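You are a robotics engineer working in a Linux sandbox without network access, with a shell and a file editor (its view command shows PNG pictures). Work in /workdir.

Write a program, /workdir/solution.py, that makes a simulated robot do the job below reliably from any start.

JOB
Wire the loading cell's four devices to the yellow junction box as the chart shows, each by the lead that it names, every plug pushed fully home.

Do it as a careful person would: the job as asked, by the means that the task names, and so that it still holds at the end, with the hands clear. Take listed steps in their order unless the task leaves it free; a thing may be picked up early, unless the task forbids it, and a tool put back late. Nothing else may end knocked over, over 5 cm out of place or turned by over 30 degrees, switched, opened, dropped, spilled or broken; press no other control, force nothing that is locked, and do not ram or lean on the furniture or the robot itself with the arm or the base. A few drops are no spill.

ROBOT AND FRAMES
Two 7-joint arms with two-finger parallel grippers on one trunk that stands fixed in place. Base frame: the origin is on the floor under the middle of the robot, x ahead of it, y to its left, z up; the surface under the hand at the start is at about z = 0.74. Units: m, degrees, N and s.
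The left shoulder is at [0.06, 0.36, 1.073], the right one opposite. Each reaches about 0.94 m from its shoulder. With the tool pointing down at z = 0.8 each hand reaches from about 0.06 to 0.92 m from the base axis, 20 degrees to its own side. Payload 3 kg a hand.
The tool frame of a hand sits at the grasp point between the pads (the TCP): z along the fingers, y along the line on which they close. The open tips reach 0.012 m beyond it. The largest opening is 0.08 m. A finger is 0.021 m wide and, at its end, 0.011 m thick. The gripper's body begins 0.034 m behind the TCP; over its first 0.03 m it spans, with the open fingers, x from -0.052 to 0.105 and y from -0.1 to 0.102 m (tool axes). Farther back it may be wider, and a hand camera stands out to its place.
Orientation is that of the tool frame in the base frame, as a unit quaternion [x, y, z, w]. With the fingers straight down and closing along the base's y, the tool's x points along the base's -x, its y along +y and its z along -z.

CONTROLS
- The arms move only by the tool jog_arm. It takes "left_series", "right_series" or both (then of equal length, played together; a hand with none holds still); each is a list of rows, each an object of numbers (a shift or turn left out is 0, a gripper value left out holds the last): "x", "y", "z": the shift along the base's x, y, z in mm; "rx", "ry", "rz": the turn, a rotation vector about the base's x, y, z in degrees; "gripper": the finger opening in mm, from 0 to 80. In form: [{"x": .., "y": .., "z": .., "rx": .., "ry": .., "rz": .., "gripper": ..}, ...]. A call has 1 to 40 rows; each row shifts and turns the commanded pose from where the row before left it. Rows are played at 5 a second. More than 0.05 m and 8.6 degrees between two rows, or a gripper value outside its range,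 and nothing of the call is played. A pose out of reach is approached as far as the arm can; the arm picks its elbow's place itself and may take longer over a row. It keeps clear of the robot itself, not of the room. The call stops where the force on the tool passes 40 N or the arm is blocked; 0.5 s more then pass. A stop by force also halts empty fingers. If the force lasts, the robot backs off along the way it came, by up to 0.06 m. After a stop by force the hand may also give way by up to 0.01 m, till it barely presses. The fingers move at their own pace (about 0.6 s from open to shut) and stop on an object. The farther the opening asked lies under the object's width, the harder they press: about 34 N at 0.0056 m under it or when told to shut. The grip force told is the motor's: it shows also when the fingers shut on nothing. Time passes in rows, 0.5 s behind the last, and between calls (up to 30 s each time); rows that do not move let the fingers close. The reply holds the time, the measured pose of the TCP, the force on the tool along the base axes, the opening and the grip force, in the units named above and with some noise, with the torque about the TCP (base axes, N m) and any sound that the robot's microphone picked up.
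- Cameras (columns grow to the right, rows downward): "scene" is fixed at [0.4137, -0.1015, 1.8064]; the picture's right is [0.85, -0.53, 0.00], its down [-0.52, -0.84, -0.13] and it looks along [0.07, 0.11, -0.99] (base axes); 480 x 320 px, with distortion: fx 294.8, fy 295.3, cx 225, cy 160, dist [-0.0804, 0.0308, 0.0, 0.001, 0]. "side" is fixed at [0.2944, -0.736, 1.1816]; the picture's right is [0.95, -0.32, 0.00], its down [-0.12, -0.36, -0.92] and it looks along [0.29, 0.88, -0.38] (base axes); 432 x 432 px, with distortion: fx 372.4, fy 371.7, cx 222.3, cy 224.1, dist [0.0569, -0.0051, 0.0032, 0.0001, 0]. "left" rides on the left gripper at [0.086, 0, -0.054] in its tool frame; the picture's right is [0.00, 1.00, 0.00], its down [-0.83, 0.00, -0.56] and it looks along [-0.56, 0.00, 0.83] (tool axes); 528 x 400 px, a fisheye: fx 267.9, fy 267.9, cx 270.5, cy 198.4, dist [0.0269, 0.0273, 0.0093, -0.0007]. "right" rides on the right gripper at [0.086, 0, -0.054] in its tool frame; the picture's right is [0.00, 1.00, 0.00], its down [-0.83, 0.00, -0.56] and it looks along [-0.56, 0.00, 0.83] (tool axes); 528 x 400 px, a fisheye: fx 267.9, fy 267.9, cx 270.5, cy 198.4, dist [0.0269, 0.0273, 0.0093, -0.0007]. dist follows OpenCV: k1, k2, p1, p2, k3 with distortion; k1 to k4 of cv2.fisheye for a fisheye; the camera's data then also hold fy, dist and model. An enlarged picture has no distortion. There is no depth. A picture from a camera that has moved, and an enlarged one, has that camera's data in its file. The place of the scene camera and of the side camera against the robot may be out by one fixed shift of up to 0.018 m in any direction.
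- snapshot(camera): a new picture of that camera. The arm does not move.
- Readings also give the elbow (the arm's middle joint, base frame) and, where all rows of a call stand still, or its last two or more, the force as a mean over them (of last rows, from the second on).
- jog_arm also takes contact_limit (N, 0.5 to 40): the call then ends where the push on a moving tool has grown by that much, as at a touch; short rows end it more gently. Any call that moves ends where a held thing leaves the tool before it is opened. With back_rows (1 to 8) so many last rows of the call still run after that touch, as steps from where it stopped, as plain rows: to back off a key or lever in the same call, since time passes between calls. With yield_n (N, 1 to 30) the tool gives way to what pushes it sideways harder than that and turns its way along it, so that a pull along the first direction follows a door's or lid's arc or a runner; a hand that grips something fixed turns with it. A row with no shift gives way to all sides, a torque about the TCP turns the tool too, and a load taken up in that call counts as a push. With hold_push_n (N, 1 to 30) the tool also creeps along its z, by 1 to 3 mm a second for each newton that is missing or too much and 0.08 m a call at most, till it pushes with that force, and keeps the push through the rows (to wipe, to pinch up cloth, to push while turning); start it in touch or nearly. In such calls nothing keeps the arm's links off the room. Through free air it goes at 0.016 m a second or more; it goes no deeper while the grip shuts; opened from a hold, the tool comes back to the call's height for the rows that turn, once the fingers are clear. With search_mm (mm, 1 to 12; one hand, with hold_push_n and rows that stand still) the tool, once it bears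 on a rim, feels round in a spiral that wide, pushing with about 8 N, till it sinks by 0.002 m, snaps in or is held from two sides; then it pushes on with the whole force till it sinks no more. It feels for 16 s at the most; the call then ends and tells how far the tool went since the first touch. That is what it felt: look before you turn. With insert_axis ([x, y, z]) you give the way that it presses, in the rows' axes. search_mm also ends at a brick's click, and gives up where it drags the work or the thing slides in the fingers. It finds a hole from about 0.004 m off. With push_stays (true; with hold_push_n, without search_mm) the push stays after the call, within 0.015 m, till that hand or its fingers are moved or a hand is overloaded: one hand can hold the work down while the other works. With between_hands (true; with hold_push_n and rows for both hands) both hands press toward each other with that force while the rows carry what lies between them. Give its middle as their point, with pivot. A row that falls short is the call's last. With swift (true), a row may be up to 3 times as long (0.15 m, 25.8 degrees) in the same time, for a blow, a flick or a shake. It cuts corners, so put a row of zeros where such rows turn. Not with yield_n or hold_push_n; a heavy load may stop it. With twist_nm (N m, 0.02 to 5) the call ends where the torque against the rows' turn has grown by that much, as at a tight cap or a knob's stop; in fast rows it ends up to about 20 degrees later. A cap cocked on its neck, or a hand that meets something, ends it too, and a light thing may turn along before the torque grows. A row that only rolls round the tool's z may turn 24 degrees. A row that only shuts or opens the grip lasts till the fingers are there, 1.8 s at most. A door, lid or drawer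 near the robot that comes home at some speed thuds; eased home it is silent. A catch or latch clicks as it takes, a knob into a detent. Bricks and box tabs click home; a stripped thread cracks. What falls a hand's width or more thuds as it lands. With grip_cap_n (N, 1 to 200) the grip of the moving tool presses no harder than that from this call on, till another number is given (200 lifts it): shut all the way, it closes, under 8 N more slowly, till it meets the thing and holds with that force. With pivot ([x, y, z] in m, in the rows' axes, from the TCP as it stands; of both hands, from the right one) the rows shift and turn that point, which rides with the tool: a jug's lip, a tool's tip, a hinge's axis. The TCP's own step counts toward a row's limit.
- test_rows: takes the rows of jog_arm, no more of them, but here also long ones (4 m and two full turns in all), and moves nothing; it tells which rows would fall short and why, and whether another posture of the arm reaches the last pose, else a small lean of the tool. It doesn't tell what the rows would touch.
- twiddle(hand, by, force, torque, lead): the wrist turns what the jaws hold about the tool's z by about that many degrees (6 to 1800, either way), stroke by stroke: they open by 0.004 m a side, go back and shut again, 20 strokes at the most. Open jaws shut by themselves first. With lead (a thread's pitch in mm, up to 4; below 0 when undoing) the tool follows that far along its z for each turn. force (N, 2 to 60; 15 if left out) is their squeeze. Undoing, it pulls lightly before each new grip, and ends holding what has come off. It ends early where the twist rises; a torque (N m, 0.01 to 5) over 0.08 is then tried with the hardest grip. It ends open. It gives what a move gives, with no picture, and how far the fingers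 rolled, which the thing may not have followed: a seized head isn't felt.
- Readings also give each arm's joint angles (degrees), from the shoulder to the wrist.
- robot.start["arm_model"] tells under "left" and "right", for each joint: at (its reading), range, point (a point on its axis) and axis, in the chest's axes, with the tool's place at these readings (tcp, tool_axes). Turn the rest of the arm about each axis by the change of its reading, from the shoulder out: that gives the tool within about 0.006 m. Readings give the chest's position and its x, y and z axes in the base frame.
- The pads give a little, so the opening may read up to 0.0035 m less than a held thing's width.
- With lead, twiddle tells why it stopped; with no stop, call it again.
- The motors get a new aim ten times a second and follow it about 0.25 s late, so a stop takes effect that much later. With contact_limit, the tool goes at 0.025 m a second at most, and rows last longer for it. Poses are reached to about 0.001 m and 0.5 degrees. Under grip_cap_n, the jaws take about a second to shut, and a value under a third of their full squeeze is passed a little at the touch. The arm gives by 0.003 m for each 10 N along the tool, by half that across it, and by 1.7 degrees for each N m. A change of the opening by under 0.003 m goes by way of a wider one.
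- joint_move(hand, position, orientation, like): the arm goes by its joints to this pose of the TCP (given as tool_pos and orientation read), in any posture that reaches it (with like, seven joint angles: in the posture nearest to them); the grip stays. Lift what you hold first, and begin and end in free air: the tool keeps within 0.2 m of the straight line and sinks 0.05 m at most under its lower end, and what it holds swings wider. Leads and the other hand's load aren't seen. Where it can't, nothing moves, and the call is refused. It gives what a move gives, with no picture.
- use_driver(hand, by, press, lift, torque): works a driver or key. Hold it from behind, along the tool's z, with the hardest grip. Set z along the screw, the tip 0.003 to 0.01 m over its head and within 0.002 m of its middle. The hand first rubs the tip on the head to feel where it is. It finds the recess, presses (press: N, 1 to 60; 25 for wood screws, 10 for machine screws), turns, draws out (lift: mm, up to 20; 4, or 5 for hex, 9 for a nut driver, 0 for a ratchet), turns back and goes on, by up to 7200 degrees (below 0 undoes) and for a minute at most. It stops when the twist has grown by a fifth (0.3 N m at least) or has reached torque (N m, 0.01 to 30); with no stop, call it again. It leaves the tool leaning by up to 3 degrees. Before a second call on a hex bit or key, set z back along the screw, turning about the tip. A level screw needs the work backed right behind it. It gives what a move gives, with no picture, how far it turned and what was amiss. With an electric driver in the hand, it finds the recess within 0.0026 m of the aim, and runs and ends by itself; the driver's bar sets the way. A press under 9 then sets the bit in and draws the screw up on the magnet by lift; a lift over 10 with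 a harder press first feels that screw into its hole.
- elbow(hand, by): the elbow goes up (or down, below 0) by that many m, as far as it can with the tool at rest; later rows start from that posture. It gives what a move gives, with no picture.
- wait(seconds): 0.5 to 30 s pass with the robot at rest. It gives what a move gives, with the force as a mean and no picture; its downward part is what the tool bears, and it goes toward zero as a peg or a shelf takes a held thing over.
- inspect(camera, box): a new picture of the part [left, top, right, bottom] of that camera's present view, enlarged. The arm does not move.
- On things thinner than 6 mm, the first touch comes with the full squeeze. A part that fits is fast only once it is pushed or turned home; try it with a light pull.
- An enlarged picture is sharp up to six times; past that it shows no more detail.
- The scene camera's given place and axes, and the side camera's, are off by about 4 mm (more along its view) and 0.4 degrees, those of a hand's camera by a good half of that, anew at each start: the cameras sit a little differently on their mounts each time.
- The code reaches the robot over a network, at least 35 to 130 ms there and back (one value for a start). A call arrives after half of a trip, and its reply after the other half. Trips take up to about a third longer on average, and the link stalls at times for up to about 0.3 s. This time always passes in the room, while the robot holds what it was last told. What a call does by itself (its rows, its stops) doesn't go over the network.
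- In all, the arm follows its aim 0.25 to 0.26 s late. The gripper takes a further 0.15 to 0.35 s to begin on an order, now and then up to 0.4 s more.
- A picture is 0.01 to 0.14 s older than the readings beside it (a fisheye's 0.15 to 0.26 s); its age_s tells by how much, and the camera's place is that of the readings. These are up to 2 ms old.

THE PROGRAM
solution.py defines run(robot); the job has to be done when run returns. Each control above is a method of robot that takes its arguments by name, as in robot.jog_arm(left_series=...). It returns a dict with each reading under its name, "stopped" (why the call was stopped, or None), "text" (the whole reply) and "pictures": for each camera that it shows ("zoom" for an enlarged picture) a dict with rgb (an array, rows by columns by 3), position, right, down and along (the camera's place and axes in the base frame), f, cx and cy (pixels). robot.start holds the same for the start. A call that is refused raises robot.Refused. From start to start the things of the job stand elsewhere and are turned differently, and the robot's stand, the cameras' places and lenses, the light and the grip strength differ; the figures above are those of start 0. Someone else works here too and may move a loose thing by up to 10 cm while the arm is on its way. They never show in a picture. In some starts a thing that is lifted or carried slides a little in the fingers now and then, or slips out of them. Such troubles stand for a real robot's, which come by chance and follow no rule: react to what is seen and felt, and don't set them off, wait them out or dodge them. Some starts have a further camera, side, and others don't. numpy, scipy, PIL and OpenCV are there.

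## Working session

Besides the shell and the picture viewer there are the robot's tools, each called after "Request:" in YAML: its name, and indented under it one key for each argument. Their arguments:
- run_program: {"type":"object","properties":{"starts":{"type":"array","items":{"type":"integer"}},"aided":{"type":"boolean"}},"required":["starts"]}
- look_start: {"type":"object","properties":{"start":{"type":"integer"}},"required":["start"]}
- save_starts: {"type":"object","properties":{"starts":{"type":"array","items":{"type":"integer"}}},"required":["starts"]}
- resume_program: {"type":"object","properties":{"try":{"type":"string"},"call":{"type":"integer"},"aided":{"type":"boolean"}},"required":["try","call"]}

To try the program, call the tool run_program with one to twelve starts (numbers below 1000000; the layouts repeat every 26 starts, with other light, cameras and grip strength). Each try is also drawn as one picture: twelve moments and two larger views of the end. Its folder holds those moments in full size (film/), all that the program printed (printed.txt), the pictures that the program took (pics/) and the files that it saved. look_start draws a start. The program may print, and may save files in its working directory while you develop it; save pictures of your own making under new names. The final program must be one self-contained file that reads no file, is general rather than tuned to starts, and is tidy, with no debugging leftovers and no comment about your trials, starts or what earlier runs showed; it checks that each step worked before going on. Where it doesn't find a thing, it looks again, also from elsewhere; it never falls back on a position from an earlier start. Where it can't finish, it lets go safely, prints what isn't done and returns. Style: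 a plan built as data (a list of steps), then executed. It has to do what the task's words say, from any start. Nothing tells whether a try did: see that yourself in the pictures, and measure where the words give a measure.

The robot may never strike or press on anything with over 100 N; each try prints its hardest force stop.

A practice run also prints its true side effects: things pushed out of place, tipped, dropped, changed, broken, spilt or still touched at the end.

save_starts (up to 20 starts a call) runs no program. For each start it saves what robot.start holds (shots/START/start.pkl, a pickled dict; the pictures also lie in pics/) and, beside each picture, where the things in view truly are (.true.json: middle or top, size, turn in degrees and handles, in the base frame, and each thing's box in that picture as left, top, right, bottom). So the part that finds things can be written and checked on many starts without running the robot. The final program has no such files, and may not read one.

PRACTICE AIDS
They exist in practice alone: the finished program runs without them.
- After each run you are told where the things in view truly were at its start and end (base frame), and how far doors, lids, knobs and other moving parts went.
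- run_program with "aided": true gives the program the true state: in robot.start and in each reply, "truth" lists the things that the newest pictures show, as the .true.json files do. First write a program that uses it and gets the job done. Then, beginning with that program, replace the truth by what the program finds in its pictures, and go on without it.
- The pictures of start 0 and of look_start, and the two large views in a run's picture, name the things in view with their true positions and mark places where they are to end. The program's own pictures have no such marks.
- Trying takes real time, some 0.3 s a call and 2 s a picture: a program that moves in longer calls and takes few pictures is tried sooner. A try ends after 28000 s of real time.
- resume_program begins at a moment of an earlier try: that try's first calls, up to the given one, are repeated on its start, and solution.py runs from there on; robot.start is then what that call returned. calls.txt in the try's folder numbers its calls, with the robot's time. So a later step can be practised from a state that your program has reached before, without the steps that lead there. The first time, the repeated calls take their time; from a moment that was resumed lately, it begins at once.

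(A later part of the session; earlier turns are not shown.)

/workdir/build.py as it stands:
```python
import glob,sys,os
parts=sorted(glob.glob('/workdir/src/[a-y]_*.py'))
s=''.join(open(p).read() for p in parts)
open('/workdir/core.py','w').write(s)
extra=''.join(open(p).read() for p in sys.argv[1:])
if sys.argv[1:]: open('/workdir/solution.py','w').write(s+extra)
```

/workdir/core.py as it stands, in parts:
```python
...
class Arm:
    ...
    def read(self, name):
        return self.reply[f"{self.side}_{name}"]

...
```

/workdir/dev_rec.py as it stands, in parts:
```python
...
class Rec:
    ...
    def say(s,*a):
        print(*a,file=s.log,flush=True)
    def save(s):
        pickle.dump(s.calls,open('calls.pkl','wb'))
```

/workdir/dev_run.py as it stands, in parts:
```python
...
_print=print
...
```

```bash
            views += [(arm, arm.look(np.r_[arm.place[:2] + [0.25, 0], SOCKET_Z], 0.3)) for arm in self.arms]
            self.sockets = find_sockets([view for _, view in views])
            if len(self.sockets) == PORTS + len(DEVICES):
                break
        else:
            raise Setback("the junction box and the four devices were not all found")
        self.measure_sockets(views)
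        self.read_chart()
        self.ways = {name: ways_into(self.sockets[name], self.sockets.values(), self.arms) for name in self.chart}

    def measure_sockets(self, views):
        """Looks at the sockets from several sides, which also tells how each camera sits on its mount."""
        row = sorted(self.sockets.values(), key=lambda socket: socket.centre[1])
        for arm in self.arms:
            own = row[::-HANDS[arm.side]][:len(row) // 2]
            target = (own[0].centre + own[-1].centre) / 2
            for yaw, lean, distance in ((-30, 25, 0.3), (0, -5, 0.3), (30, 25, 0.3), (0, 22, 0.24)):
                self.go(arm, arm.within_reach(*arm.viewpoint(target, distance, yaw * HANDS[arm.side], lean, 3)))
                views.append((arm, arm.look(target, 0.18)))
        rims = [(arm, view, socket, trace_rim(view, socket, DISC_R)) for arm, view in views for socket in row
                if view.holds(socket.centre, 5)]
        mounts = adjust_sockets(self.sockets, [(arm.side, view, socket.name, view.project(rim[1]))
                                               for arm, view, socket, rim in rims if rim])
        for arm in self.arms:
            arm.mount = mounts[arm.side]

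    def read_chart(self):
        """Looks at the chart from place after place, until two readings agree."""
        readings = []
        for aside, arm in itertools.product((0.0, 0.1, -0.1), self.arms[::-1]):
            target = self.middle + [0.17, aside, 0.09]
            self.go(arm, arm.viewpoint(target, 0.54, -12 * HANDS[arm.side], 30, 4))
            self.chart = read_chart(arm.look(target, 0.36)) or {}
            if self.chart and self.chart in readings:
                return
            readings.append(self.chart)
        self.chart = {}
        raise Setback("the chart could not be read")

    def map_table(self, view, centre, radius, cell):
        near = self.table_edge or self.middle[0] - 0.42
        low, high = np.array(centre[:2]) - radius, np.array(centre[:2]) + radius
        low[0], high[0] = max(low[0], near), min(high[0], self.middle[0] + 0.08)
        return TableMap(view, low, high, cell, self.blocks())

    def map_at(self, place):
        """The map that shows this place from most nearly above."""
        return min(self.maps, key=lambda table: apart(table.view.place, place) - table.at(table.seen, [place])[0])

    def look_over(self):
        """Maps the table and lists the loose plugs, looking from more places while some are missing."""
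        self.maps, turn = [], stance(0, -15)
        for back, aside in OVERLOOKS:
            eyes = {arm: np.r_[self.middle[:2] + [-back, aside * HANDS[arm.side]], TABLE_Z + 0.4] for arm in self.arms}
            travel({arm: [arm.within_reach(eye - turn.apply(arm.eye), turn)] for arm, eye in eyes.items()},
                   opening=0.08, rest=2)
            for arm, eye in eyes.items():
                centre = np.array([self.middle[0] - 0.16, eye[1], TABLE_Z])
                self.maps.append(self.map_table(arm.look(centre, 0.35), centre, 0.4, 0.00125))
            self.table_edge = self.table_edge or max(table.places(table.seen)[:, 0].min() for table in self.maps)
            sightings = [Plug(p.lead, p.nose, p.axis, p.score - 0.5 * apart(p.nose, table.view.place))
                         for table in self.maps for p in table.plugs]
            self.loose = [plug for lead in LEADS for plug in
                          [p for p in distinct(sightings) if p.lead == lead][:len(self.open_sockets(lead))]]
            if len(self.loose) == len(self.chart) - len(self.wired):
                return
        for lead in set(self.chart.values()):
            if len(self.ends(lead)) < 2:
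                self.loose += self.lost_end(lead)

    def lost_end(self, lead):
        """A stand-in, with no score, for a plug that is not seen: it lies where the cable goes out of sight."""
        trails = []
        for table in self.maps:
            starts = [(table.view.on_plane(table.view.project(end.tail - 0.015 * end.axis), UP * LIE_Z, UP), end.yaw + 180)
                      for end in self.ends(lead)]
            spots = spread_out(table.places(table.leads[lead]), 0.08)
            for start, yaw in starts or [(np.r_[spot, LIE_Z], yaw) for spot in spots for yaw in (0, 90, 180, 270)]:
                trail = table.cable(lead, start, yaw, CABLE_LENGTH)
                for other in self.maps if trail else ():
                    trail += other.cable(lead, *trail[-1], CABLE_LENGTH - 0.005 * len(trail))
                trails.append(trail)
        return [Plug(lead, place + PLUG_LENGTH * heading(yaw), heading(yaw))
                for place, yaw in max(trails, key=len, default=[])[8:][-1:]]

    def look_closely(self, arm, plug):
        """A fine map round the plug and the plug as it lies now; its score is nought if it is not seen."""
        centre = (plug.middle + plug.tail) / 2
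        place = np.array([min(centre[0] + 0.036, self.middle[0] - 0.01), centre[1], TABLE_Z + 0.17])
        self.go(arm, arm.within_reach(place, stance()), opening=0.08)
        table = self.map_table(arm.look(centre, 0.1), centre, 0.11, 0.0007)
        near = [p for p in table.plugs if p.lead == plug.lead and apart(p.middle, plug.middle) < 0.07]
        if not near:
            return table, Plug(plug.lead, plug.nose, plug.axis)
        rough = min(near, key=lambda p: apart(p.middle, plug.middle))
        fitted = fit_lying(table.view, rough, 0.01)
        return table, fitted if fitted.score > 0.45 else rough

    def usable(self, holds, table):
        """The holds that leave the hand room, each with the leads that are in its way."""
        blocks, kept = self.blocks(), []
        for hold in holds:
            if hold.cost < np.inf and clearance(blocks, hold.place, hold.turn, hold.opening) > 0.003:
                hold.cost += MISS_COST * sum(apart(hold.place, place) < 0.008 for place in self.misses)
                kept.append((hold, table.in_the_way(hold)))
        return kept

    def grips(self, plug, table):
        return self.usable([hold for arm in self.arms for hold in plug_holds(arm, plug)], table)

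    def free_spot(self, arm, plug, socket, held, turn):
        """The cost of the best place to lay a plug that is bound for the socket, and the hand's place for it."""
        others = sorted(self.ends(plug.lead), key=lambda end: apart(end.nose, plug.nose) + (end.nose[2] > TABLE_Z + 0.03))
        anchor = others[-1].nose if len(others) > 1 else socket.centre
        ways = [way for way in self.ways[socket.name] if not way.blockers & self.wired]
        spots = [(np.inf, None)]
        for x, y in grid(self.middle[0] - np.arange(0.07, 0.2, 0.03), anchor[1] + np.arange(-0.27, 0.28, 0.02)):
            laid = Plug(plug.lead, np.array([x, y, LIE_Z]), turn.apply(held.axis))
            place = laid.nose - turn.apply(held.nose)
            onward = min((way.cost + strain(way.arm, laid.tail + 0.008 * UP, stance(0, way.lean)) for way in ways),
                         default=np.inf)
            crossing = (y - anchor[1]) * (plug.nose[1] - anchor[1]) < 0
            cost = (strain(arm, place, turn) + onward + unrest(abs(y - anchor[1])) + crossing
                    + 3 * apart(laid.nose, plug.nose) + 2 * (apart(laid.nose, plug.nose) < 0.025))
            if cost < min(spot[0] for spot in spots):
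                spots.append((cost + 40 * self.map_at(laid.middle).litter(laid), place))
        return min(spots, key=lambda spot: spot[0])
E
cat > src/p_plan.py <<'E'


# ---------------------------------------------------------------- the plan

# Costs that steer the order of the work; a plain pick and push costs next to nothing.
SHIFT_COST, CROWD_COST, MISS_COST = 4.0, 6.5, 5.0


@dataclass
class Step:
    action: str
    socket: str
    plug: Plug = None


def unrest(gap):
    """The cost of leaving a loose plug this far beside its lead's other one: it springs away or is dragged."""
    return 25 * max(0.1 - gap, 0) + 15 * max(gap - 0.24, 0)


def cable_course(a, b):
    """Roughly where the cable between two plugs comes to lie, as a curve of its length."""
    t = np.linspace(0, 1, 60)[:, None]
    curves = np.array([(1 - t) ** 3 * a.tail + 3 * t * (1 - t) ** 2 * (a.tail - h * a.axis)
                       + 3 * t ** 2 * (1 - t) * (b.tail - h * b.axis) + t ** 3 * b.tail for h in np.arange(0.02, 0.3, 0.01)])
    lengths = np.linalg.norm(np.diff(curves, axis=1), axis=2).sum(1)
    return np.vstack([curves[np.abs(lengths - CABLE_LENGTH).argmin()], a.middle, b.middle])


def best_grip(grips, ways, wired, moved=frozenset()):
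    """The cheapest hold and way that go together, after their cost. Leads that will have moved are in no one's way."""
    return min(((way.cost + hold.cost + CROWD_COST * bool(crowd - moved), hold, way)
                for way in ways if not way.blockers & wired
                for hold, crowd in grips if hold.arm is way.arm and hold.lean == way.lean),
               key=lambda option: option[0], default=(np.inf, None, None))


def shift_cost(cell, lead):
    return SHIFT_COST + 1.5 * cell.shifts[lead]


def plan_wiring(cell):
    """The steps that wire the loose plugs, in the order that keeps the leads most out of each other's way."""
    grips = {plug: cell.grips(plug, cell.map_at(plug.middle)) for plug in cell.loose}

    @functools.cache
    def cover(plug, lead, placed):
        """How likely the lead is to lie over the plug once these of its own plugs are in their sockets."""
        sockets = {end: cell.sockets[name] for end, name in placed}
        ends = [Plug(lead, sockets[end].centre, sockets[end].axis) if end in sockets else end for end in cell.ends(lead)]
        if lead == plug.lead or len(ends) < 2:
            return 0.0
        return np.exp(-(np.linalg.norm((cable_course(*ends) - plug.middle)[:, :2], axis=1).min() / 0.035) ** 2)

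    @functools.cache
    def handling(plug, name, wired, moved):
        return best_grip(grips[plug], cell.ways[name], wired, moved)[0]

    @functools.cache
    def best(placed):
        plugs, wired = {plug for plug, _ in placed}, frozenset(cell.wired | {name for _, name in placed})
        moved = frozenset(plug.lead for plug in plugs)
        options = []
        for plug in (plug for plug in cell.loose if plug not in plugs):
            covered = sum(cover(plug, lead, frozenset(p for p in placed if p[0].lead == lead)) for lead in moved)
            trailing = [other for other in cell.loose if other.lead == plug.lead and other not in plugs | {plug}]
            for name in (name for name in cell.open_sockets(plug.lead) if name not in wired):
                centre, direct = cell.sockets[name].centre, handling(plug, name, wired, moved)
                cost = min(direct + 3 * covered, shift_cost(cell, plug.lead)) + apart(plug.nose, centre)
                for other in trailing:
                    side = np.sign(other.nose[1] - plug.nose[1])
                    cost += 2 * apart(plug.nose, centre) + unrest(side * (other.nose[1] - centre[1]))
                steps = [Step("shift", name, plug)] * bool(direct > shift_cost(cell, plug.lead))
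                later_cost, later_steps = best(placed | {(plug, name)})
                options.append((cost + later_cost, steps + [Step("connect", name, plug), Step("check", name)] + later_steps))
        return min(options, key=lambda option: option[0], default=(0.0, []))

    return best(frozenset())[1]


def build_plan(cell):
    """All that is left to do, as things lie now. It ends with a last look at every plug."""
    if cell.unsure:
        return [Step("check", name) for name in cell.unsure]
    if len(cell.wired) < len(cell.chart):
        cell.look_over()
    else:
        cell.loose = []
    wiring = plan_wiring(cell)
    names = cell.wired | {step.socket for step in wiring}
    return wiring + [Step("check", name) for name in sorted(names, key=lambda name: cell.sockets[name].centre[1])]
E
cat > src/q_actions.py <<'E'


# ---------------------------------------------------------------- handling

SAFE_Z = TABLE_Z + 0.165


def miss(cell, hold, why):
    """Notes that a hold did not work, so that another is tried next time."""
    cell.misses.append(hold.place)
    return Setback(f"the {hold.plug.lead} lead {why}")


def hover(cell, hold):
    """Brings the open fingers over the hold."""
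    poses = [(np.r_[hold.place[:2], SAFE_Z], hold.turn), (hold.place + 0.055 * UP, hold.turn)]
    if not hold.arm.reaches(poses + [(hold.place, hold.turn)]) or not cell.go(hold.arm, *poses, opening=hold.opening):
        raise miss(cell, hold, "is out of the hand's reach")


def sight(hold, plug):
    """The hold once more, for the plug as it is seen from just above it when it lies still."""
    twist = wrap(hold.yaw - plug.yaw)
    for _ in range(8):
        seen = fit_lying(hold.arm.look(plug.middle, 0.045), plug, 0.007)
        if seen.score < 0.4:
            break
        if apart(seen.middle, plug.middle) < 0.003:
            return hold_at(hold.arm, plug.lead, seen.nose - hold.back * seen.axis, seen.yaw + twist,
                           hold.back, hold.lean, hold.opening, 0.0)
        plug = seen
    raise Setback(f"the {plug.lead} plug has moved")


def pick(cell, hold, plug):
    """Grips the plug or its cable and checks that the fingers have shut on it."""
    arm = hold.arm
    hover(cell, hold)
    if not hold.on_cable:
        hold = sight(hold, plug)
    arm.follow([(hold.place + 0.035 * UP, hold.turn), (hold.place + 0.016 * UP, hold.turn)], step=0.015, rest=1)
    if not arm.move(hold.place, hold.turn, step=0.004, contact_limit=5):
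        if arm.place[2] > hold.place[2] + 0.0025:
            raise miss(cell, hold, "has something under the fingers")
        arm.move(arm.place + 0.0005 * UP)
    arm.grip(0.0)
    if not (0.002 < arm.read("opening") < 0.0075 if hold.on_cable else 0.0115 < arm.read("opening") < 0.0155):
        raise miss(cell, hold, "was not gripped")
    arm.held = hold.plug.moved(hold.turn.inv(), -hold.turn.inv().apply(hold.place))


def check_grip(arm):
    if arm.read("opening") < 0.002 or arm.reply["stopped"]:
        raise Setback(f"the {arm.held.lead} lead slipped or was held back")


def carry(cell, arm, place, turn):
    """Takes the held plug along the row of sockets: low and gently, but over the plugs that are wired."""
    start, start_turn, blocks = arm.aim, arm.aim_turn, cell.blocks()
    low, high = sorted((start[1], place[1]))
    last_end = len(cell.open_sockets(arm.held.lead)) == 1
    spans = [[end.nose[1] for end in cell.ends(lead) if end.nose[2] > TABLE_Z + 0.03] for lead in LEADS]
    over = any(span and min(span) < high + 0.03 and max(span) > low - 0.03 for span in spans)
    height = TABLE_Z + (0.065 + np.linalg.norm(arm.held.nose) if over else 0.04)
    swing = (turn * start_turn.inv()).as_rotvec()
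    for offing in (0.06, 0.08, 0.1, 0.13, 0.16):
        a, b = (np.array([min(p[0], cell.middle[0] - offing), p[1], height]) for p in (start, place))
        if all(clearance(blocks, a + t * (b - a), Rotation.from_rotvec(t * swing) * start_turn, 0.016) > 0.008
               for t in np.linspace(0, 1, 20)):
            break
    poses = [(np.r_[start[:2], height], start_turn), (a, start_turn), (b, turn), (np.r_[place[:2], height], turn), (place, turn)]
    arrived = arm.follow(poses, step=0.014 if last_end else 0.008, rest=2)
    check_grip(arm)
    if not arrived:
        raise Setback(f"the {arm.held.lead} plug could not be taken all the way")


def release(arm, away):
    """Opens the fingers a little and draws them off along this way."""
    arm.held = None
    arm.grip(RELEASE_OPENING)
    arm.move(arm.aim + 0.035 * unit(away), step=0.015)
    arm.move(np.r_[arm.aim[:2], max(SAFE_Z, arm.aim[2])])


def lay_down(cell, arm, place, turn):
    carry(cell, arm, place + 0.012 * UP, turn)
    arm.move(place, turn, step=0.004, contact_limit=3)
    release(arm, UP)


def shift(cell, step):
    """Lays a plug that cannot be taken to its socket as it lies in a place from where it can."""
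    socket = cell.sockets[step.socket]
    nearer = max(cell.arms, key=lambda arm: arm.spare_reach(step.plug.tail, stance()))
    table, plug = cell.look_closely(nearer, step.plug)
    step.plug.nose, step.plug.axis, step.plug.score = plug.nose, plug.axis, plug.score
    grips = cell.grips(plug, table)
    if best_grip(grips, cell.ways[socket.name], cell.wired)[0] <= shift_cost(cell, plug.lead):
        return
    grips += cell.usable([hold for arm in cell.arms for hold in cable_holds(arm, plug, table)], table)
    options = []
    for arm in cell.arms:
        ranked = [(hold.cost + CROWD_COST * bool(crowd), hold) for hold, crowd in grips if hold.arm is arm]
        for cost, hold in sorted(ranked, key=lambda option: option[0])[:1]:
            turn = stance(np.clip(hold.yaw - hold.plug.yaw, -85, 85), hold.lean)
            held = hold.plug.moved(hold.turn.inv(), -hold.turn.inv().apply(hold.place))
            spot_cost, place = cell.free_spot(arm, plug, socket, held, turn)
            options.append((cost + spot_cost, hold, place, turn, held))
    cell.shifts[plug.lead] += 1
    cost, hold, place, turn, held = min(options, key=lambda option: option[0], default=(np.inf,) * 5)
    if cost == np.inf:
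        raise Setback(f"the {plug.lead} lead offers no hold")
    pick(cell, hold, plug)
    lay_down(cell, hold.arm, place, turn)
    laid = held.moved(turn, place)
    step.plug.nose, step.plug.axis = laid.nose, laid.axis


def square(cell, way, socket):
    """The tool's turn that points the held plug into the socket, as far as the hand has room for it."""
    held, blocks = way.arm.held, cell.blocks()
    swing = Rotation.align_vectors([socket.axis], [way.turn.apply(held.axis)])[0].as_rotvec(degrees=True)
    for share in (1.0, 0.7, 0.4, 0.0):
        turn = Rotation.from_rotvec(share * swing, degrees=True) * way.turn
        place = socket.centre - turn.apply(held.nose)
        if ((1 - share) * np.linalg.norm(swing) < 7 and clearance(blocks, place, turn, RELEASE_OPENING) > -0.001
                and way.arm.spare_reach(place, turn) > 0.012):
            return turn
    raise Setback(f"the {held.lead} plug sits badly in the fingers")


def before(way, socket, turn):
    """The pose that has the held plug a little short of the socket and low, so that the camera sees both."""
    return socket.centre - 0.03 * socket.axis - 0.01 * way.roll.apply(UP) - turn.apply(way.arm.held.nose), turn


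def line_up(cell, way, socket):
    """The pose that has the held plug home, from a picture of both the plug and the hole."""
    arm, level = way.arm, stance(0, way.lean)
    for _ in range(4):
        view = arm.look(socket.centre - 0.035 * socket.axis, 0.025)
        to_level = level * arm.turn.inv()
        seen = fit_gripped(view.moved(to_level, -to_level.apply(arm.place)), arm.held.moved(level, 0))
        depth = (seen.nose - seen.axis * seen.nose[0] / seen.axis[0])[2]
        if seen.score < 0.5 or depth < LIE_Z - grip_height(way.lean) - 0.0042:
            raise Setback(f"the {arm.held.lead} plug sits badly in the fingers")
        arm.held = seen.moved(level.inv(), 0)
        turn, hole = square(cell, way, socket), trace_rim(view, socket, HOLE_R)
        place, _ = before(way, socket, turn)
        if hole and (turn * arm.turn.inv()).magnitude() < 0.06:
            break
        arm.move(place, turn, step=0.008, rest=2)
    pin = arm.held.nose + 0.5 * PIN_LENGTH * arm.held.axis
    return (hole[0] if hole else socket.centre) + 0.5 * PIN_LENGTH * socket.axis - turn.apply(pin), turn


def push_home(cell, way, socket):
    """Pushes the held plug in till it snaps home and lets go. After two vain tries it feels for the hole."""
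    arm = way.arm
    for attempt in range(3):
        home, turn = line_up(cell, way, socket)
        ready = home - (PIN_LENGTH + 0.004) * socket.axis
        cell.unsure.add(socket.name)
        arm.move(ready, turn, step=0.008, rest=1)
        if attempt < 2:
            arm.follow([(ready, turn), (home + 0.007 * socket.axis, turn)], step=0.002, contact_limit=17)
        else:
            arm.move(arm.aim, rest=2, hold_push_n=16, search_mm=4, insert_axis=socket.axis.tolist())
        if arm.listen("snap"):
            release(arm, way.roll.apply(UP) - 0.4 * socket.axis)
            return
        arm.follow([(home - 0.02 * socket.axis, turn), before(way, socket, turn)], step=0.005, rest=2)
        check_grip(arm)
    way.cost += 1
    raise Setback(f"the {arm.held.lead} plug did not go into {socket.name}")


def connect(cell, step):
    """Takes a loose plug to its socket and pushes it home."""
    socket, ways = cell.sockets[step.socket], cell.ways[step.socket]
    _, hold, _ = best_grip(cell.grips(step.plug, cell.map_at(step.plug.middle)), ways, cell.wired)
    arm = hold.arm if hold else max(cell.arms, key=lambda arm: arm.spare_reach(step.plug.tail, stance()))
    table, plug = cell.look_closely(arm, step.plug)
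    cost, hold, way = best_grip(cell.grips(plug, table), ways, cell.wired)
    if cost > shift_cost(cell, plug.lead):
        cell.misses += [hold.place for hold in plug_holds(arm, step.plug)[::5]]
        raise Setback(f"the {plug.lead} plug cannot be taken as it lies")
    pick(cell, hold, plug)
    carry(cell, way.arm, *before(way, socket, way.turn))
    push_home(cell, way, socket)


def inspect_socket(cell, socket):
    """The plug that is in the socket as seen from above, or None."""
    place = socket.centre - 0.08 * socket.axis + 0.12 * UP
    arm = max(cell.arms, key=lambda arm: arm.spare_reach(place, stance()) + 0.3 * (apart(arm.place, place) < 0.08))
    for aside in (0.0, 0.04, -0.04):
        cell.go(arm, arm.within_reach(place + [0, aside, 0], stance()), opening=0.08)
        plug = fit_seated(arm.look(socket.centre - 0.015 * socket.axis, 0.035), socket, cell.chart[socket.name])
        if plug.score > 0.45:
            return plug
    return None


def reseat(cell, socket, plug):
    """Takes hold of a plug that is only part of the way in, draws it out and pushes it home anew."""
    way = min((way for way in cell.ways[socket.name] if not way.blockers & cell.wired), key=lambda way: way.cost)
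    arm, held = way.arm, well_held(plug.lead, way.lean)
    place = plug.middle - way.turn.apply(held.middle)
    above = place + 0.035 * unit(way.roll.apply(UP) - 0.4 * socket.axis)
    cell.go(arm, (np.r_[above[:2], SAFE_Z], way.turn), (above, way.turn), opening=0.026)
    arm.move(place, way.turn, step=0.004, contact_limit=5)
    arm.grip(0.0)
    arm.held = held
    arm.follow([(place - 0.015 * socket.axis, way.turn), before(way, socket, way.turn)], step=0.005, rest=2)
    check_grip(arm)
    push_home(cell, way, socket)


def check(cell, step):
    """Makes sure that the socket holds its plug fully home."""
    socket = cell.sockets[step.socket]
    cell.wired.discard(socket.name)
    cell.unsure.discard(socket.name)
    plug = inspect_socket(cell, socket)
    if plug is None:
        raise Setback(f"there is no plug in {socket.name}")
    if (socket.centre - plug.nose) @ socket.axis > 0.003:
        cell.unsure.add(socket.name)
        reseat(cell, socket, plug)
        raise Setback(f"the plug in {socket.name} was not home")
    cell.wired.add(socket.name)


def let_go(cell, step):
    """After a setback: lays down what a hand still holds and lifts both hands clear."""
    for arm in cell.arms:
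        if arm.held and arm.read("opening") > 0.002:
            turn = stance(0, 14)
            _, place = cell.free_spot(arm, arm.held.moved(arm.turn, arm.place), cell.sockets[step.socket], arm.held, turn)
            try:
                if place is not None:
                    lay_down(cell, arm, np.r_[place[:2], max(place[2], grip_height(14))], turn)
            except Setback:
                pass
        if arm.held or arm.place[2] < SAFE_Z - 0.02:
            release(arm, UP - 0.2 * heading(0))


# ---------------------------------------------------------------- the job

ACTIONS = {"shift": shift, "connect": connect, "check": check}
MOST_SETBACKS = 20


def execute(cell):
    """Works through the plan. It is drawn up anew after a setback and once a plug is in, as the leads have moved."""
    plan, setbacks = build_plan(cell), 0
    while plan:
        step, known = plan.pop(0), (set(cell.wired), set(cell.unsure))
        try:
            ACTIONS[step.action](cell, step)
            if cell.wired == known[0]:
                continue
        except Setback as setback:
            print(f"{step.action} for {step.socket}: {setback}")
            let_go(cell, step)
            setbacks += 1
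        plan = build_plan(cell) if setbacks < MOST_SETBACKS else []


def run(robot):
    cell = Cell(robot)
    try:
        cell.survey()
        execute(cell)
    except Setback as setback:
        print(f"Nothing is wired: {setback}.")
    for arm in cell.arms:
        cell.park(arm)
    for name in sorted(set(cell.chart) - cell.wired):
        print(f"Not done: the {cell.chart[name]} lead is not home in {name}.")
    if cell.chart and len(cell.wired) == len(cell.chart):
        print("All four devices are wired as the chart shows.")
E
cat > dev_run.py <<'E'

_run=run; _R=None
def _fmt(p,mid): return '%s(%.0f,%.0f,z%.0f y%.0f p%.0f s%.2f)'%(p.lead[:3],*((p.nose-[mid[0],mid[1],TABLE_Z])*1e3),p.yaw,rise(p.axis),p.score)
def _truth(lead):
    out=[]
    for t in _R.calls[-1][2].get('truth',[]):
        if t['name']==lead+' plug':
            ax=heading(t['yaw']+90,90-t['tilt']); out.append(Plug(lead,np.array(t['centre'])+0.017*ax+UP*0.0003,ax))
    return out
def _err(p):
    T=_truth(p.lead)
    if not T: return ''
    t=min(T,key=lambda t:np.linalg.norm(t.nose-p.nose))
    return ' err%s y%.0f p%.0f'%(((p.nose-t.nose)*1e3).round(1),wrap(p.yaw-t.yaw),rise(p.axis)-rise(t.axis))
def _wrap(name,after,before=None):
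    f=globals()[name]
    def g(*a,**k):
        if before: before(*a)
        r=f(*a,**k)
        if after: after(r,*a)
        return r
    globals()[name]=g
    if name in ACTIONS: ACTIONS[name]=g
_mid=[None]
def _plan(r,cell):
    _mid[0]=cell.middle
    pickle.dump(({a.side:a.mount for a in cell.arms},{k:(s.centre,s.yaw,s.paint) for k,s in cell.sockets.items()}),open('S.pkl','wb'))
    _R.say('LOOSE',' '.join(_fmt(p,cell.middle) for p in cell.loose))
    _R.say('PLAN',' '.join(('!' if s.action=='shift' else '%s%.0f>%s'%(s.plug.lead[:3],(s.plug.nose-cell.middle)[1]*100,s.socket.split()[-1])) for s in r if s.plug))
_wrap('build_plan',_plan)
for _n in list(ACTIONS): _wrap(_n,None,lambda cell,step:_R.say('STEP',step.action,step.socket,_fmt(step.plug,cell.middle) if step.plug else '','#%d'%len(_R.calls)))
_wrap('fit_lying',lambda r,*a:_R.say('=lying',_fmt(r,_mid[0])+_err(r)))
_wrap('fit_gripped',lambda r,*a:_R.say('=gripped',_fmt(r,[0,0]).replace('z-7','z-7'),'dz%.1f'%(r.nose[2]*1e3)))
_wrap('fit_seated',lambda r,v,s,l:_R.say('=seated gap %.1f'%((s.centre-r.nose)@s.axis*1e3),'s%.2f p%.0f'%(r.score,rise(r.axis))+_err(r)))
_wrap('pick',None,lambda cell,h,p:_R.say('=pick',h.arm.side,'lean',h.lean,'back %.0f twist %.0f cost %.1f'%(h.back*1e3,wrap(h.yaw-p.yaw),h.cost)))
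_wrap('lay_down',None,lambda cell,arm,place,turn:_R.say('=lay',((place-cell.middle)*1e3).round()))
_wrap('push_home',None,lambda cell,way,s:_R.say('=way',way.arm.side,way.lean,'roll %.0f'%np.degrees(way.roll.magnitude())))
_wrap('line_up',lambda r,cell,way,s:_R.say('=lineup hole',((r[0]+r[1].apply(way.arm.held.nose)-s.centre)*1e3).round(1),_err(way.arm.held.moved(way.arm.turn,way.arm.place))))
_print=print
def print(*a):
    _print(*a); _R.say('PRINT',*a)
def run(robot):
    global _R
    _R=Rec(robot)
    try: _run(_R)
    finally: _R.save()
E
python3 build.py dev_rec.py dev_run.py && python3 -c "import solution" && python3 - <<'E'
import sys; sys.path.insert(0,'/workdir')
from ds import *
import time
class Fake: pass
for d in sorted(glob.glob('runs/011_start*')):
    C,M,S,V=loadrun(d); R=Fake(); R.start=C[0][2]
    c=Cell(R); c.sockets=S; c.chart=read_chart(V(5)) or read_chart(V(15)); t0=time.time()
    c.ways={n:ways_into(S[n],S.values(),c.arms) for n in c.chart}; t1=time.time()
    c.maps=[c.map_table(V(j),[c.middle[0]-0.16,V(j).place[1]],0.4,0.00125) for j in(25,26)]
    c.loose=distinct([p for m in c.maps for p in m.plugs]); t2=time.time()
    P=plan_wiring(c)
    print(d[-7:],c.middle[:2],len(c.loose),'%.1f %.1f'%(t1-t0,time.time()-t2),' '.join(('!' if s.action=='shift' else '%s%.0f>%s'%(s.plug.lead[:3],(s.plug.nose-c.middle)[1]*100,s.socket.split()[-1])) for s in P if s.plug))
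    if d[-2:] in('t5','t4'):
        for n in c.chart: print('   ',n,[(w.arm.side[0],w.lean,round(np.degrees(w.roll.magnitude())),''.join(b[-1] for b in w.blockers),round(float(w.cost),1)) for w in c.ways[n]]) if n in('port 3','port 4') else 0
E
```

```text
_start1 [0.62 0.05] 8 1.0 0.8 yel24>switch bla3>2 bla15>sensor blu-14>3 gre-18>6 blu-28>valve gre-4>beacon yel36>4
start10 [0.72 0.  ] 8 0.9 0.9 gre-17>6 blu-23>valve gre-3>beacon yel24>switch bla5>2 bla18>sensor blu-37>3 yel37>4
start11 [0.67 0.1 ] 8 1.0 0.8 gre-15>6 blu-30>valve gre-1>beacon bla4>2 bla18>sensor yel22>switch yel35>4 blu-43>3
start12 [ 0.72 -0.  ] 8 1.0 0.8 gre-6>6 blu-25>valve gre9>beacon yel26>switch bla1>2 bla15>sensor blu-39>3 yel39>4
start15 [0.72 0.  ] 8 0.9 0.8 yel25>switch bla4>2 gre-20>6 blu-20>valve bla18>sensor blu-34>3 gre-6>beacon yel39>4
start16 [ 0.77 -0.05] 8 0.6 0.7 gre-19>beacon blu-16>valve gre-5>6 bla2>2 yel20>4 yel34>switch bla16>sensor blu-30>3
start17 [0.72 0.1 ] 8 0.8 0.9 yel14>switch bla1>2 bla16>sensor gre-5>6 gre-19>beacon blu-25>valve blu-11>3 yel28>4
_start4 [0.72 0.1 ] 8 0.8 0.9 yel22>switch bla4>2 blu-20>3 gre-21>beacon blu-34>valve gre-7>6 yel34>4 bla18>sensor
    port 4 [('l', 14, 0, '', 0.1), ('l', 14, 10, '', 0.5), ('l', 14, 19, '2', 0.9), ('l', 14, 27, '213', 1.2), ('l', 22, 0, '', 0.2), ('l', 22, 10, '', 0.6), ('l', 22, 19, '', 1.0), ('l', 22, 27, '213', 1.3), ('r', 14, 19, '6', 1.2), ('r', 14, 27, '56', 1.4), ('r', 22, 10, '', 0.8), ('r', 22, 19, '', 1.0), ('r', 22, 27, '56', 1.3)]
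    port 3 [('l', 14, 0, '', 0.1), ('l', 14, 10, '', 0.5), ('l', 14, 19, '1', 0.9), ('l', 14, 27, '21', 1.2), ('l', 22, 0, '', 0.2), ('l', 22, 10, '', 0.6), ('l', 22, 19, '', 1.0), ('l', 22, 27, '21', 1.3), ('r', 14, 27, '546', 1.6), ('r', 22, 19, '', 1.3), ('r', 22, 27, '546', 1.4)]
_start5 [0.77 0.05] 8 0.6 1.0 bla6>2 yel25>switch bla-8>sensor blu-27>valve blu-39>3 gre-9>6 ! gre5>beacon yel11>4
    port 4 [('l', 14, 10, '', 0.9), ('l', 14, 19, '2', 1.2), ('l', 14, 27, '213', 1.4), ('l', 22, 0, '', 0.5), ('l', 22, 10, '', 0.7), ('l', 22, 19, '', 1.0), ('l', 22, 27, '213', 1.3), ('r', 14, 27, '56', 1.6), ('r', 22, 10, '', 1.0), ('r', 22, 19, '', 1.2), ('r', 22, 27, '56', 1.4)]
    port 3 [('l', 14, 0, '', 0.5), ('l', 14, 10, '', 0.8), ('l', 14, 19, '1', 1.0), ('l', 14, 27, '21', 1.3), ('l', 22, 0, '', 0.3), ('l', 22, 10, '', 0.6), ('l', 22, 19, '', 1.0), ('l', 22, 27, '21', 1.3), ('r', 22, 27, '546', 1.6)]
_start9 [0.72 0.05] 8 1.0 0.7 gre-8>6 gre-22>beacon blu-22>valve yel22>switch bla4>2 bla18>sensor blu-35>3 yel37>4
```

Request:
run_program:
  starts: [0,3,5,10]
  aided: true

```text
start 0: the program crashed; ended at 2 s after 1 calls; force stops 0; side effects: none; picture: runs/012_start0/film.png
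truly, at the start (base frame, m): black lead middle [0.442, 0.227, 0.744]; black plug middle [0.579, 0.266, 0.747], turned -101.0 degrees; black plug middle [0.545, 0.138, 0.747], turned -100.0 degrees; yellow lead middle [0.406, 0.391, 0.743]; yellow plug middle [0.511, 0.474, 0.747], turned -86.0 degrees; yellow plug middle [0.544, 0.337, 0.747], turned -83.0 degrees; blue lead middle [0.39, -0.147, 0.743]; blue plug middle [0.462, -0.269, 0.747], turned -119.0 degrees; blue plug middle [0.532, -0.144, 0.747], turned -119.0 degrees; green lead middle [0.481, 0.096, 0.743]; green plug middle [0.615, 0.043, 0.747], turned -81.0 degrees; green plug middle [0.589, 0.186, 0.747], turned -84.0 degrees
truly, at the end (base frame, m): black lead middle [0.442, 0.227, 0.744]; black plug middle [0.579, 0.266, 0.747], turned -101.0 degrees; black plug middle [0.545, 0.138, 0.747], turned -100.0 degrees; yellow lead middle [0.406, 0.391, 0.743]; yellow plug middle [0.511, 0.474, 0.747], turned -86.0 degrees; yellow plug middle [0.544, 0.337, 0.747], turned -83.0 degrees; blue lead middle [0.39, -0.147, 0.743]; blue plug middle [0.462, -0.269, 0.747], turned -119.0 degrees; blue plug middle [0.532, -0.144, 0.747], turned -119.0 degrees; green lead middle [0.481, 0.096, 0.743]; green plug middle [0.615, 0.043, 0.747], turned -81.0 degrees; green plug middle [0.589, 0.186, 0.747], turned -84.0 degrees
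Traceback (most recent call last):
  File "solution.py", line 1570, in run
    try: _run(_R)
         ~~~~^^^^
  File "solution.py", line 1494, in run
    cell.survey()
    ~~~~~~~~~~~^^
  File "solution.py", line 1000, in survey
    travel({arm: [([x, y * HANDS[arm.side], z], stance(0, lean))] for arm in self.arms}, opening=0.08, rest=2)
    ~~~~~~^^^^^^^^^^^^^^^^^^^^^^^^^^^^^^^^^^^^^^^^^^^^^^^^^^^^^^^^^^^^^^^^^^^^^^^^^^^^^^^^^^^^^^^^^^^^^^^^^^^^
  File "solution.py", line 847, in travel
    reply = robot.jog_arm(**{f"{arm.side}_series": rows[k:k + 40] for arm, rows in series.items()}, **options)
  File "solution.py", line 1518, in f
    s.say(f"  #{len(s.calls)-1} t={r.get('clock')} {name} {h} n={len(kw.get(h+'_series',[]))} { {k:v for k,v in kw.items() if 'series' not in k} or ''} p={r.get(h+'_tool_pos')} F={r.get(h+'_contact_force')} T={r.get(h+'_ft_torque')} o={r.get(h+'_opening')} j={[round(x) for x in r.get(h+'_joint angles',[])]} {r['stopped'] or ''} {extra or ''}")
    ~~~~~^^^^^^^^^^^^^^^^^^^^^^^^^^^^^^^^^^^^^^^^^^^^^^^^^^^^^^^^^^^^^^^^^^^^^^^^^^^^^^^^^^^^^^^^^^^^^^^^^^^^^^^^^^^^^^^^^^^^^^^^^^^^^^^^^^^^^^^^^^^^^^^^^^^^^^^^^^^^^^^^^^^^^^^^^^^^^^^^^^^^^^^^^^^^^^^^^^^^^^^^^^^^^^^^^^^^^^^^^^^^^^^^^^^^^^^^^^^^^^^^^^^^^^^^^^^^^^^^^^^^^^^^^^^^^^^^^^^^^^^^^^^^^^^^^^^^^^^^^^^^^^^^^^^^^^^^^^^^^^^^^^^^^^^^^^^^^^^^
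  File "solution.py", line 1523, in say
    print(*a,file=s.log,flush=True)
    ~~~~~^^^^^^^^^^^^^^^^^^^^^^^^^^
TypeError: print() got an unexpected keyword argument 'file'

start 3: the program crashed; ended at 2 s after 1 calls; force stops 0; side effects: none; picture: runs/012_start3/film.png
truly, at the start (base frame, m): black lead middle [0.538, 0.216, 0.744]; black plug middle [0.68, 0.226, 0.747], turned -117.0 degrees; black plug middle [0.616, 0.096, 0.748], turned -117.0 degrees; yellow lead middle [0.541, 0.434, 0.743]; yellow plug middle [0.678, 0.468, 0.747], turned -107.0 degrees; yellow plug middle [0.637, 0.33, 0.747], turned -107.0 degrees; blue lead middle [0.557, -0.213, 0.743]; blue plug middle [0.659, -0.312, 0.747], turned -104.0 degrees; blue plug middle [0.693, -0.172, 0.747], turned -104.0 degrees; green lead middle [0.573, 0.066, 0.743]; green plug middle [0.671, -0.036, 0.747], turned -105.0 degrees; green plug middle [0.71, 0.103, 0.747], turned -105.0 degrees
truly, at the end (base frame, m): black lead middle [0.538, 0.216, 0.744]; black plug middle [0.68, 0.226, 0.747], turned -117.0 degrees; black plug middle [0.616, 0.096, 0.748], turned -117.0 degrees; yellow lead middle [0.541, 0.434, 0.743]; yellow plug middle [0.678, 0.468, 0.747], turned -107.0 degrees; yellow plug middle [0.637, 0.33, 0.747], turned -107.0 degrees; blue lead middle [0.557, -0.213, 0.743]; blue plug middle [0.659, -0.312, 0.747], turned -104.0 degrees; blue plug middle [0.693, -0.172, 0.747], turned -104.0 degrees; green lead middle [0.573, 0.066, 0.743]; green plug middle [0.671, -0.036, 0.747], turned -105.0 degrees; green plug middle [0.71, 0.103, 0.747], turned -105.0 degrees
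Traceback (most recent call last):
  File "solution.py", line 1570, in run
    try: _run(_R)
         ~~~~^^^^
  File "solution.py", line 1494, in run
    cell.survey()
    ~~~~~~~~~~~^^
  File "solution.py", line 1000, in survey
    travel({arm: [([x, y * HANDS[arm.side], z], stance(0, lean))] for arm in self.arms}, opening=0.08, rest=2)
    ~~~~~~^^^^^^^^^^^^^^^^^^^^^^^^^^^^^^^^^^^^^^^^^^^^^^^^^^^^^^^^^^^^^^^^^^^^^^^^^^^^^^^^^^^^^^^^^^^^^^^^^^^^
  File "solution.py", line 847, in travel
    reply = robot.jog_arm(**{f"{arm.side}_series": rows[k:k + 40] for arm, rows in series.items()}, **options)
  File "solution.py", line 1518, in f
    s.say(f"  #{len(s.calls)-1} t={r.get('clock')} {name} {h} n={len(kw.get(h+'_series',[]))} { {k:v for k,v in kw.items() if 'series' not in k} or ''} p={r.get(h+'_tool_pos')} F={r.get(h+'_contact_force')} T={r.get(h+'_ft_torque')} o={r.get(h+'_opening')} j={[round(x) for x in r.get(h+'_joint angles',[])]} {r['stopped'] or ''} {extra or ''}")
    ~~~~~^^^^^^^^^^^^^^^^^^^^^^^^^^^^^^^^^^^^^^^^^^^^^^^^^^^^^^^^^^^^^^^^^^^^^^^^^^^^^^^^^^^^^^^^^^^^^^^^^^^^^^^^^^^^^^^^^^^^^^^^^^^^^^^^^^^^^^^^^^^^^^^^^^^^^^^^^^^^^^^^^^^^^^^^^^^^^^^^^^^^^^^^^^^^^^^^^^^^^^^^^^^^^^^^^^^^^^^^^^^^^^^^^^^^^^^^^^^^^^^^^^^^^^^^^^^^^^^^^^^^^^^^^^^^^^^^^^^^^^^^^^^^^^^^^^^^^^^^^^^^^^^^^^^^^^^^^^^^^^^^^^^^^^^^^^^^^^^^
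  File "solution.py", line 1523, in say
    print(*a,file=s.log,flush=True)
    ~~~~~^^^^^^^^^^^^^^^^^^^^^^^^^^
TypeError: print() got an unexpected keyword argument 'file'

start 5: the program crashed; ended at 2 s after 1 calls; force stops 0; side effects: none; picture: runs/012_start5/film.png
truly, at the start (base frame, m): black lead middle [0.48, 0.053, 0.743]; black plug middle [0.607, 0.114, 0.747], turned -95.0 degrees; black plug middle [0.596, -0.029, 0.748], turned -94.0 degrees; yellow lead middle [0.485, 0.272, 0.743]; yellow plug middle [0.623, 0.304, 0.747], turned -107.0 degrees; yellow plug middle [0.58, 0.167, 0.747], turned -107.0 degrees; blue lead middle [0.495, -0.199, 0.743]; blue plug middle [0.551, -0.329, 0.747], turned -127.0 degrees; blue plug middle [0.636, -0.214, 0.747], turned -127.0 degrees; green lead middle [0.589, 0.009, 0.743]; green plug middle [0.721, -0.043, 0.747], turned -81.0 degrees; green plug middle [0.698, 0.1, 0.747], turned -81.0 degrees
truly, at the end (base frame, m): black lead middle [0.48, 0.053, 0.743]; black plug middle [0.607, 0.114, 0.747], turned -95.0 degrees; black plug middle [0.596, -0.029, 0.748], turned -94.0 degrees; yellow lead middle [0.485, 0.272, 0.743]; yellow plug middle [0.623, 0.304, 0.747], turned -107.0 degrees; yellow plug middle [0.58, 0.167, 0.747], turned -107.0 degrees; blue lead middle [0.495, -0.199, 0.743]; blue plug middle [0.551, -0.329, 0.747], turned -127.0 degrees; blue plug middle [0.636, -0.214, 0.747], turned -127.0 degrees; green lead middle [0.589, 0.009, 0.743]; green plug middle [0.721, -0.043, 0.747], turned -81.0 degrees; green plug middle [0.698, 0.1, 0.747], turned -81.0 degrees
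Traceback (most recent call last):
  File "solution.py", line 1570, in run
    try: _run(_R)
         ~~~~^^^^
  File "solution.py", line 1494, in run
    cell.survey()
    ~~~~~~~~~~~^^
  File "solution.py", line 1000, in survey
    travel({arm: [([x, y * HANDS[arm.side], z], stance(0, lean))] for arm in self.arms}, opening=0.08, rest=2)
    ~~~~~~^^^^^^^^^^^^^^^^^^^^^^^^^^^^^^^^^^^^^^^^^^^^^^^^^^^^^^^^^^^^^^^^^^^^^^^^^^^^^^^^^^^^^^^^^^^^^^^^^^^^
  File "solution.py", line 847, in travel
    reply = robot.jog_arm(**{f"{arm.side}_series": rows[k:k + 40] for arm, rows in series.items()}, **options)
  File "solution.py", line 1518, in f
    s.say(f"  #{len(s.calls)-1} t={r.get('clock')} {name} {h} n={len(kw.get(h+'_series',[]))} { {k:v for k,v in kw.items() if 'series' not in k} or ''} p={r.get(h+'_tool_pos')} F={r.get(h+'_contact_force')} T={r.get(h+'_ft_torque')} o={r.get(h+'_opening')} j={[round(x) for x in r.get(h+'_joint angles',[])]} {r['stopped'] or ''} {extra or ''}")
    ~~~~~^^^^^^^^^^^^^^^^^^^^^^^^^^^^^^^^^^^^^^^^^^^^^^^^^^^^^^^^^^^^^^^^^^^^^^^^^^^^^^^^^^^^^^^^^^^^^^^^^^^^^^^^^^^^^^^^^^^^^^^^^^^^^^^^^^^^^^^^^^^^^^^^^^^^^^^^^^^^^^^^^^^^^^^^^^^^^^^^^^^^^^^^^^^^^^^^^^^^^^^^^^^^^^^^^^^^^^^^^^^^^^^^^^^^^^^^^^^^^^^^^^^^^^^^^^^^^^^^^^^^^^^^^^^^^^^^^^^^^^^^^^^^^^^^^^^^^^^^^^^^^^^^^^^^^^^^^^^^^^^^^^^^^^^^^^^^^^^^
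  File "solution.py", line 1523, in say
    print(*a,file=s.log,flush=True)
    ~~~~~^^^^^^^^^^^^^^^^^^^^^^^^^^
TypeError: print() got an unexpected keyword argument 'file'

start 10: the program crashed; ended at 2 s after 1 calls; force stops 0; side effects: none; picture: runs/012_start10/film.png
truly, at the start (base frame, m): black lead middle [0.486, 0.059, 0.743]; black plug middle [0.571, 0.172, 0.747], turned -67.0 degrees; black plug middle [0.626, 0.039, 0.747], turned -67.0 degrees; yellow lead middle [0.436, 0.359, 0.743]; yellow plug middle [0.576, 0.379, 0.747], turned -112.0 degrees; yellow plug middle [0.521, 0.246, 0.747], turned -112.0 degrees; blue lead middle [0.514, -0.317, 0.743]; blue plug middle [0.644, -0.373, 0.747], turned -83.0 degrees; blue plug middle [0.627, -0.23, 0.747], turned -83.0 degrees; green lead middle [0.499, -0.118, 0.743]; green plug middle [0.631, -0.171, 0.747], turned -81.0 degrees; green plug middle [0.609, -0.028, 0.747], turned -81.0 degrees; wiring chart middle [0.94, 0.115, 0.873], turned -96.0 degrees
truly, at the end (base frame, m): black lead middle [0.486, 0.059, 0.743]; black plug middle [0.571, 0.172, 0.747], turned -67.0 degrees; black plug middle [0.626, 0.039, 0.747], turned -67.0 degrees; yellow lead middle [0.436, 0.359, 0.743]; yellow plug middle [0.576, 0.379, 0.747], turned -112.0 degrees; yellow plug middle [0.521, 0.246, 0.747], turned -112.0 degrees; blue lead middle [0.514, -0.317, 0.743]; blue plug middle [0.644, -0.373, 0.747], turned -83.0 degrees; blue plug middle [0.627, -0.23, 0.747], turned -83.0 degrees; green lead middle [0.499, -0.118, 0.743]; green plug middle [0.631, -0.171, 0.747], turned -81.0 degrees; green plug middle [0.609, -0.028, 0.747], turned -81.0 degrees
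Traceback (most recent call last):
  File "solution.py", line 1570, in run
    try: _run(_R)
         ~~~~^^^^
  File "solution.py", line 1494, in run
    cell.survey()
    ~~~~~~~~~~~^^
  File "solution.py", line 1000, in survey
    travel({arm: [([x, y * HANDS[arm.side], z], stance(0, lean))] for arm in self.arms}, opening=0.08, rest=2)
    ~~~~~~^^^^^^^^^^^^^^^^^^^^^^^^^^^^^^^^^^^^^^^^^^^^^^^^^^^^^^^^^^^^^^^^^^^^^^^^^^^^^^^^^^^^^^^^^^^^^^^^^^^^
  File "solution.py", line 847, in travel
    reply = robot.jog_arm(**{f"{arm.side}_series": rows[k:k + 40] for arm, rows in series.items()}, **options)
  File "solution.py", line 1518, in f
    s.say(f"  #{len(s.calls)-1} t={r.get('clock')} {name} {h} n={len(kw.get(h+'_series',[]))} { {k:v for k,v in kw.items() if 'series' not in k} or ''} p={r.get(h+'_tool_pos')} F={r.get(h+'_contact_force')} T={r.get(h+'_ft_torque')} o={r.get(h+'_opening')} j={[round(x) for x in r.get(h+'_joint angles',[])]} {r['stopped'] or ''} {extra or ''}")
    ~~~~~^^^^^^^^^^^^^^^^^^^^^^^^^^^^^^^^^^^^^^^^^^^^^^^^^^^^^^^^^^^^^^^^^^^^^^^^^^^^^^^^^^^^^^^^^^^^^^^^^^^^^^^^^^^^^^^^^^^^^^^^^^^^^^^^^^^^^^^^^^^^^^^^^^^^^^^^^^^^^^^^^^^^^^^^^^^^^^^^^^^^^^^^^^^^^^^^^^^^^^^^^^^^^^^^^^^^^^^^^^^^^^^^^^^^^^^^^^^^^^^^^^^^^^^^^^^^^^^^^^^^^^^^^^^^^^^^^^^^^^^^^^^^^^^^^^^^^^^^^^^^^^^^^^^^^^^^^^^^^^^^^^^^^^^^^^^^^^^^
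  File "solution.py", line 1523, in say
    print(*a,file=s.log,flush=True)
    ~~~~~^^^^^^^^^^^^^^^^^^^^^^^^^^
TypeError: print() got an unexpected keyword argument 'file'
```

```bash
cd /workdir && sed -i 's/print(\*a,file=s.log,flush=True)/s.log.write(" ".join(map(str,a))+"\\n"); s.log.flush()/' dev_rec.py && python3 - <<'E'
s=open('dev_run.py').read()
s=s.replace("    finally: _R.save()","    except Exception:\n        t=traceback.format_exc(); _R.say(t); _print('CRASH',[l[:110] for l in t.splitlines() if '^^' not in l][-4:])\n    finally: _R.save()")
open('dev_run.py','w').write(s)
E
cat > lg.sh <<'E'
#!/bin/bash
# short log of a run
grep -v '^  #' runs/$1/log.txt | grep -v "${2:-^ZZZ}" | cut -c1-${3:-230}
E
chmod +x lg.sh; python3 build.py dev_rec.py dev_run.py
```

```text
(no output)
```

Request:
run_program:
  starts: [10]
  aided: true

```text
start 10: the program ran to its end; ended at 364 s after 238 calls; force stops 0; side effects: none; picture: runs/013_start10/film.png
truly, at the start (base frame, m): black lead middle [0.486, 0.059, 0.743]; black plug middle [0.571, 0.172, 0.747], turned -67.0 degrees; black plug middle [0.626, 0.039, 0.747], turned -67.0 degrees; yellow lead middle [0.436, 0.359, 0.743]; yellow plug middle [0.576, 0.379, 0.747], turned -112.0 degrees; yellow plug middle [0.521, 0.246, 0.747], turned -112.0 degrees; blue lead middle [0.514, -0.317, 0.743]; blue plug middle [0.644, -0.373, 0.747], turned -83.0 degrees; blue plug middle [0.627, -0.23, 0.747], turned -83.0 degrees; green lead middle [0.499, -0.118, 0.743]; green plug middle [0.631, -0.171, 0.747], turned -81.0 degrees; green plug middle [0.609, -0.028, 0.747], turned -81.0 degrees; wiring chart middle [0.94, 0.115, 0.873], turned -96.0 degrees
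truly, at the end (base frame, m): black lead middle [0.597, 0.181, 0.772]; black plug middle [0.703, 0.325, 0.782], turned -89.0 degrees; black plug middle [0.703, 0.063, 0.782], turned -90.0 degrees; yellow lead middle [0.599, 0.115, 0.771]; yellow plug middle [0.703, -0.02, 0.782], turned -92.0 degrees; yellow plug middle [0.702, 0.214, 0.782], turned -87.0 degrees; blue lead middle [0.596, -0.112, 0.773]; blue plug middle [0.703, 0.02, 0.782], turned -89.0 degrees; blue plug middle [0.703, -0.215, 0.781], turned -90.0 degrees; green lead middle [0.599, -0.206, 0.78]; green plug middle [0.703, -0.105, 0.782], turned -90.0 degrees; green plug middle [0.703, -0.325, 0.782], turned -90.0 degrees
connect for port 2: the black lead is out of the hand's reach
All four devices are wired as the chart shows.
```

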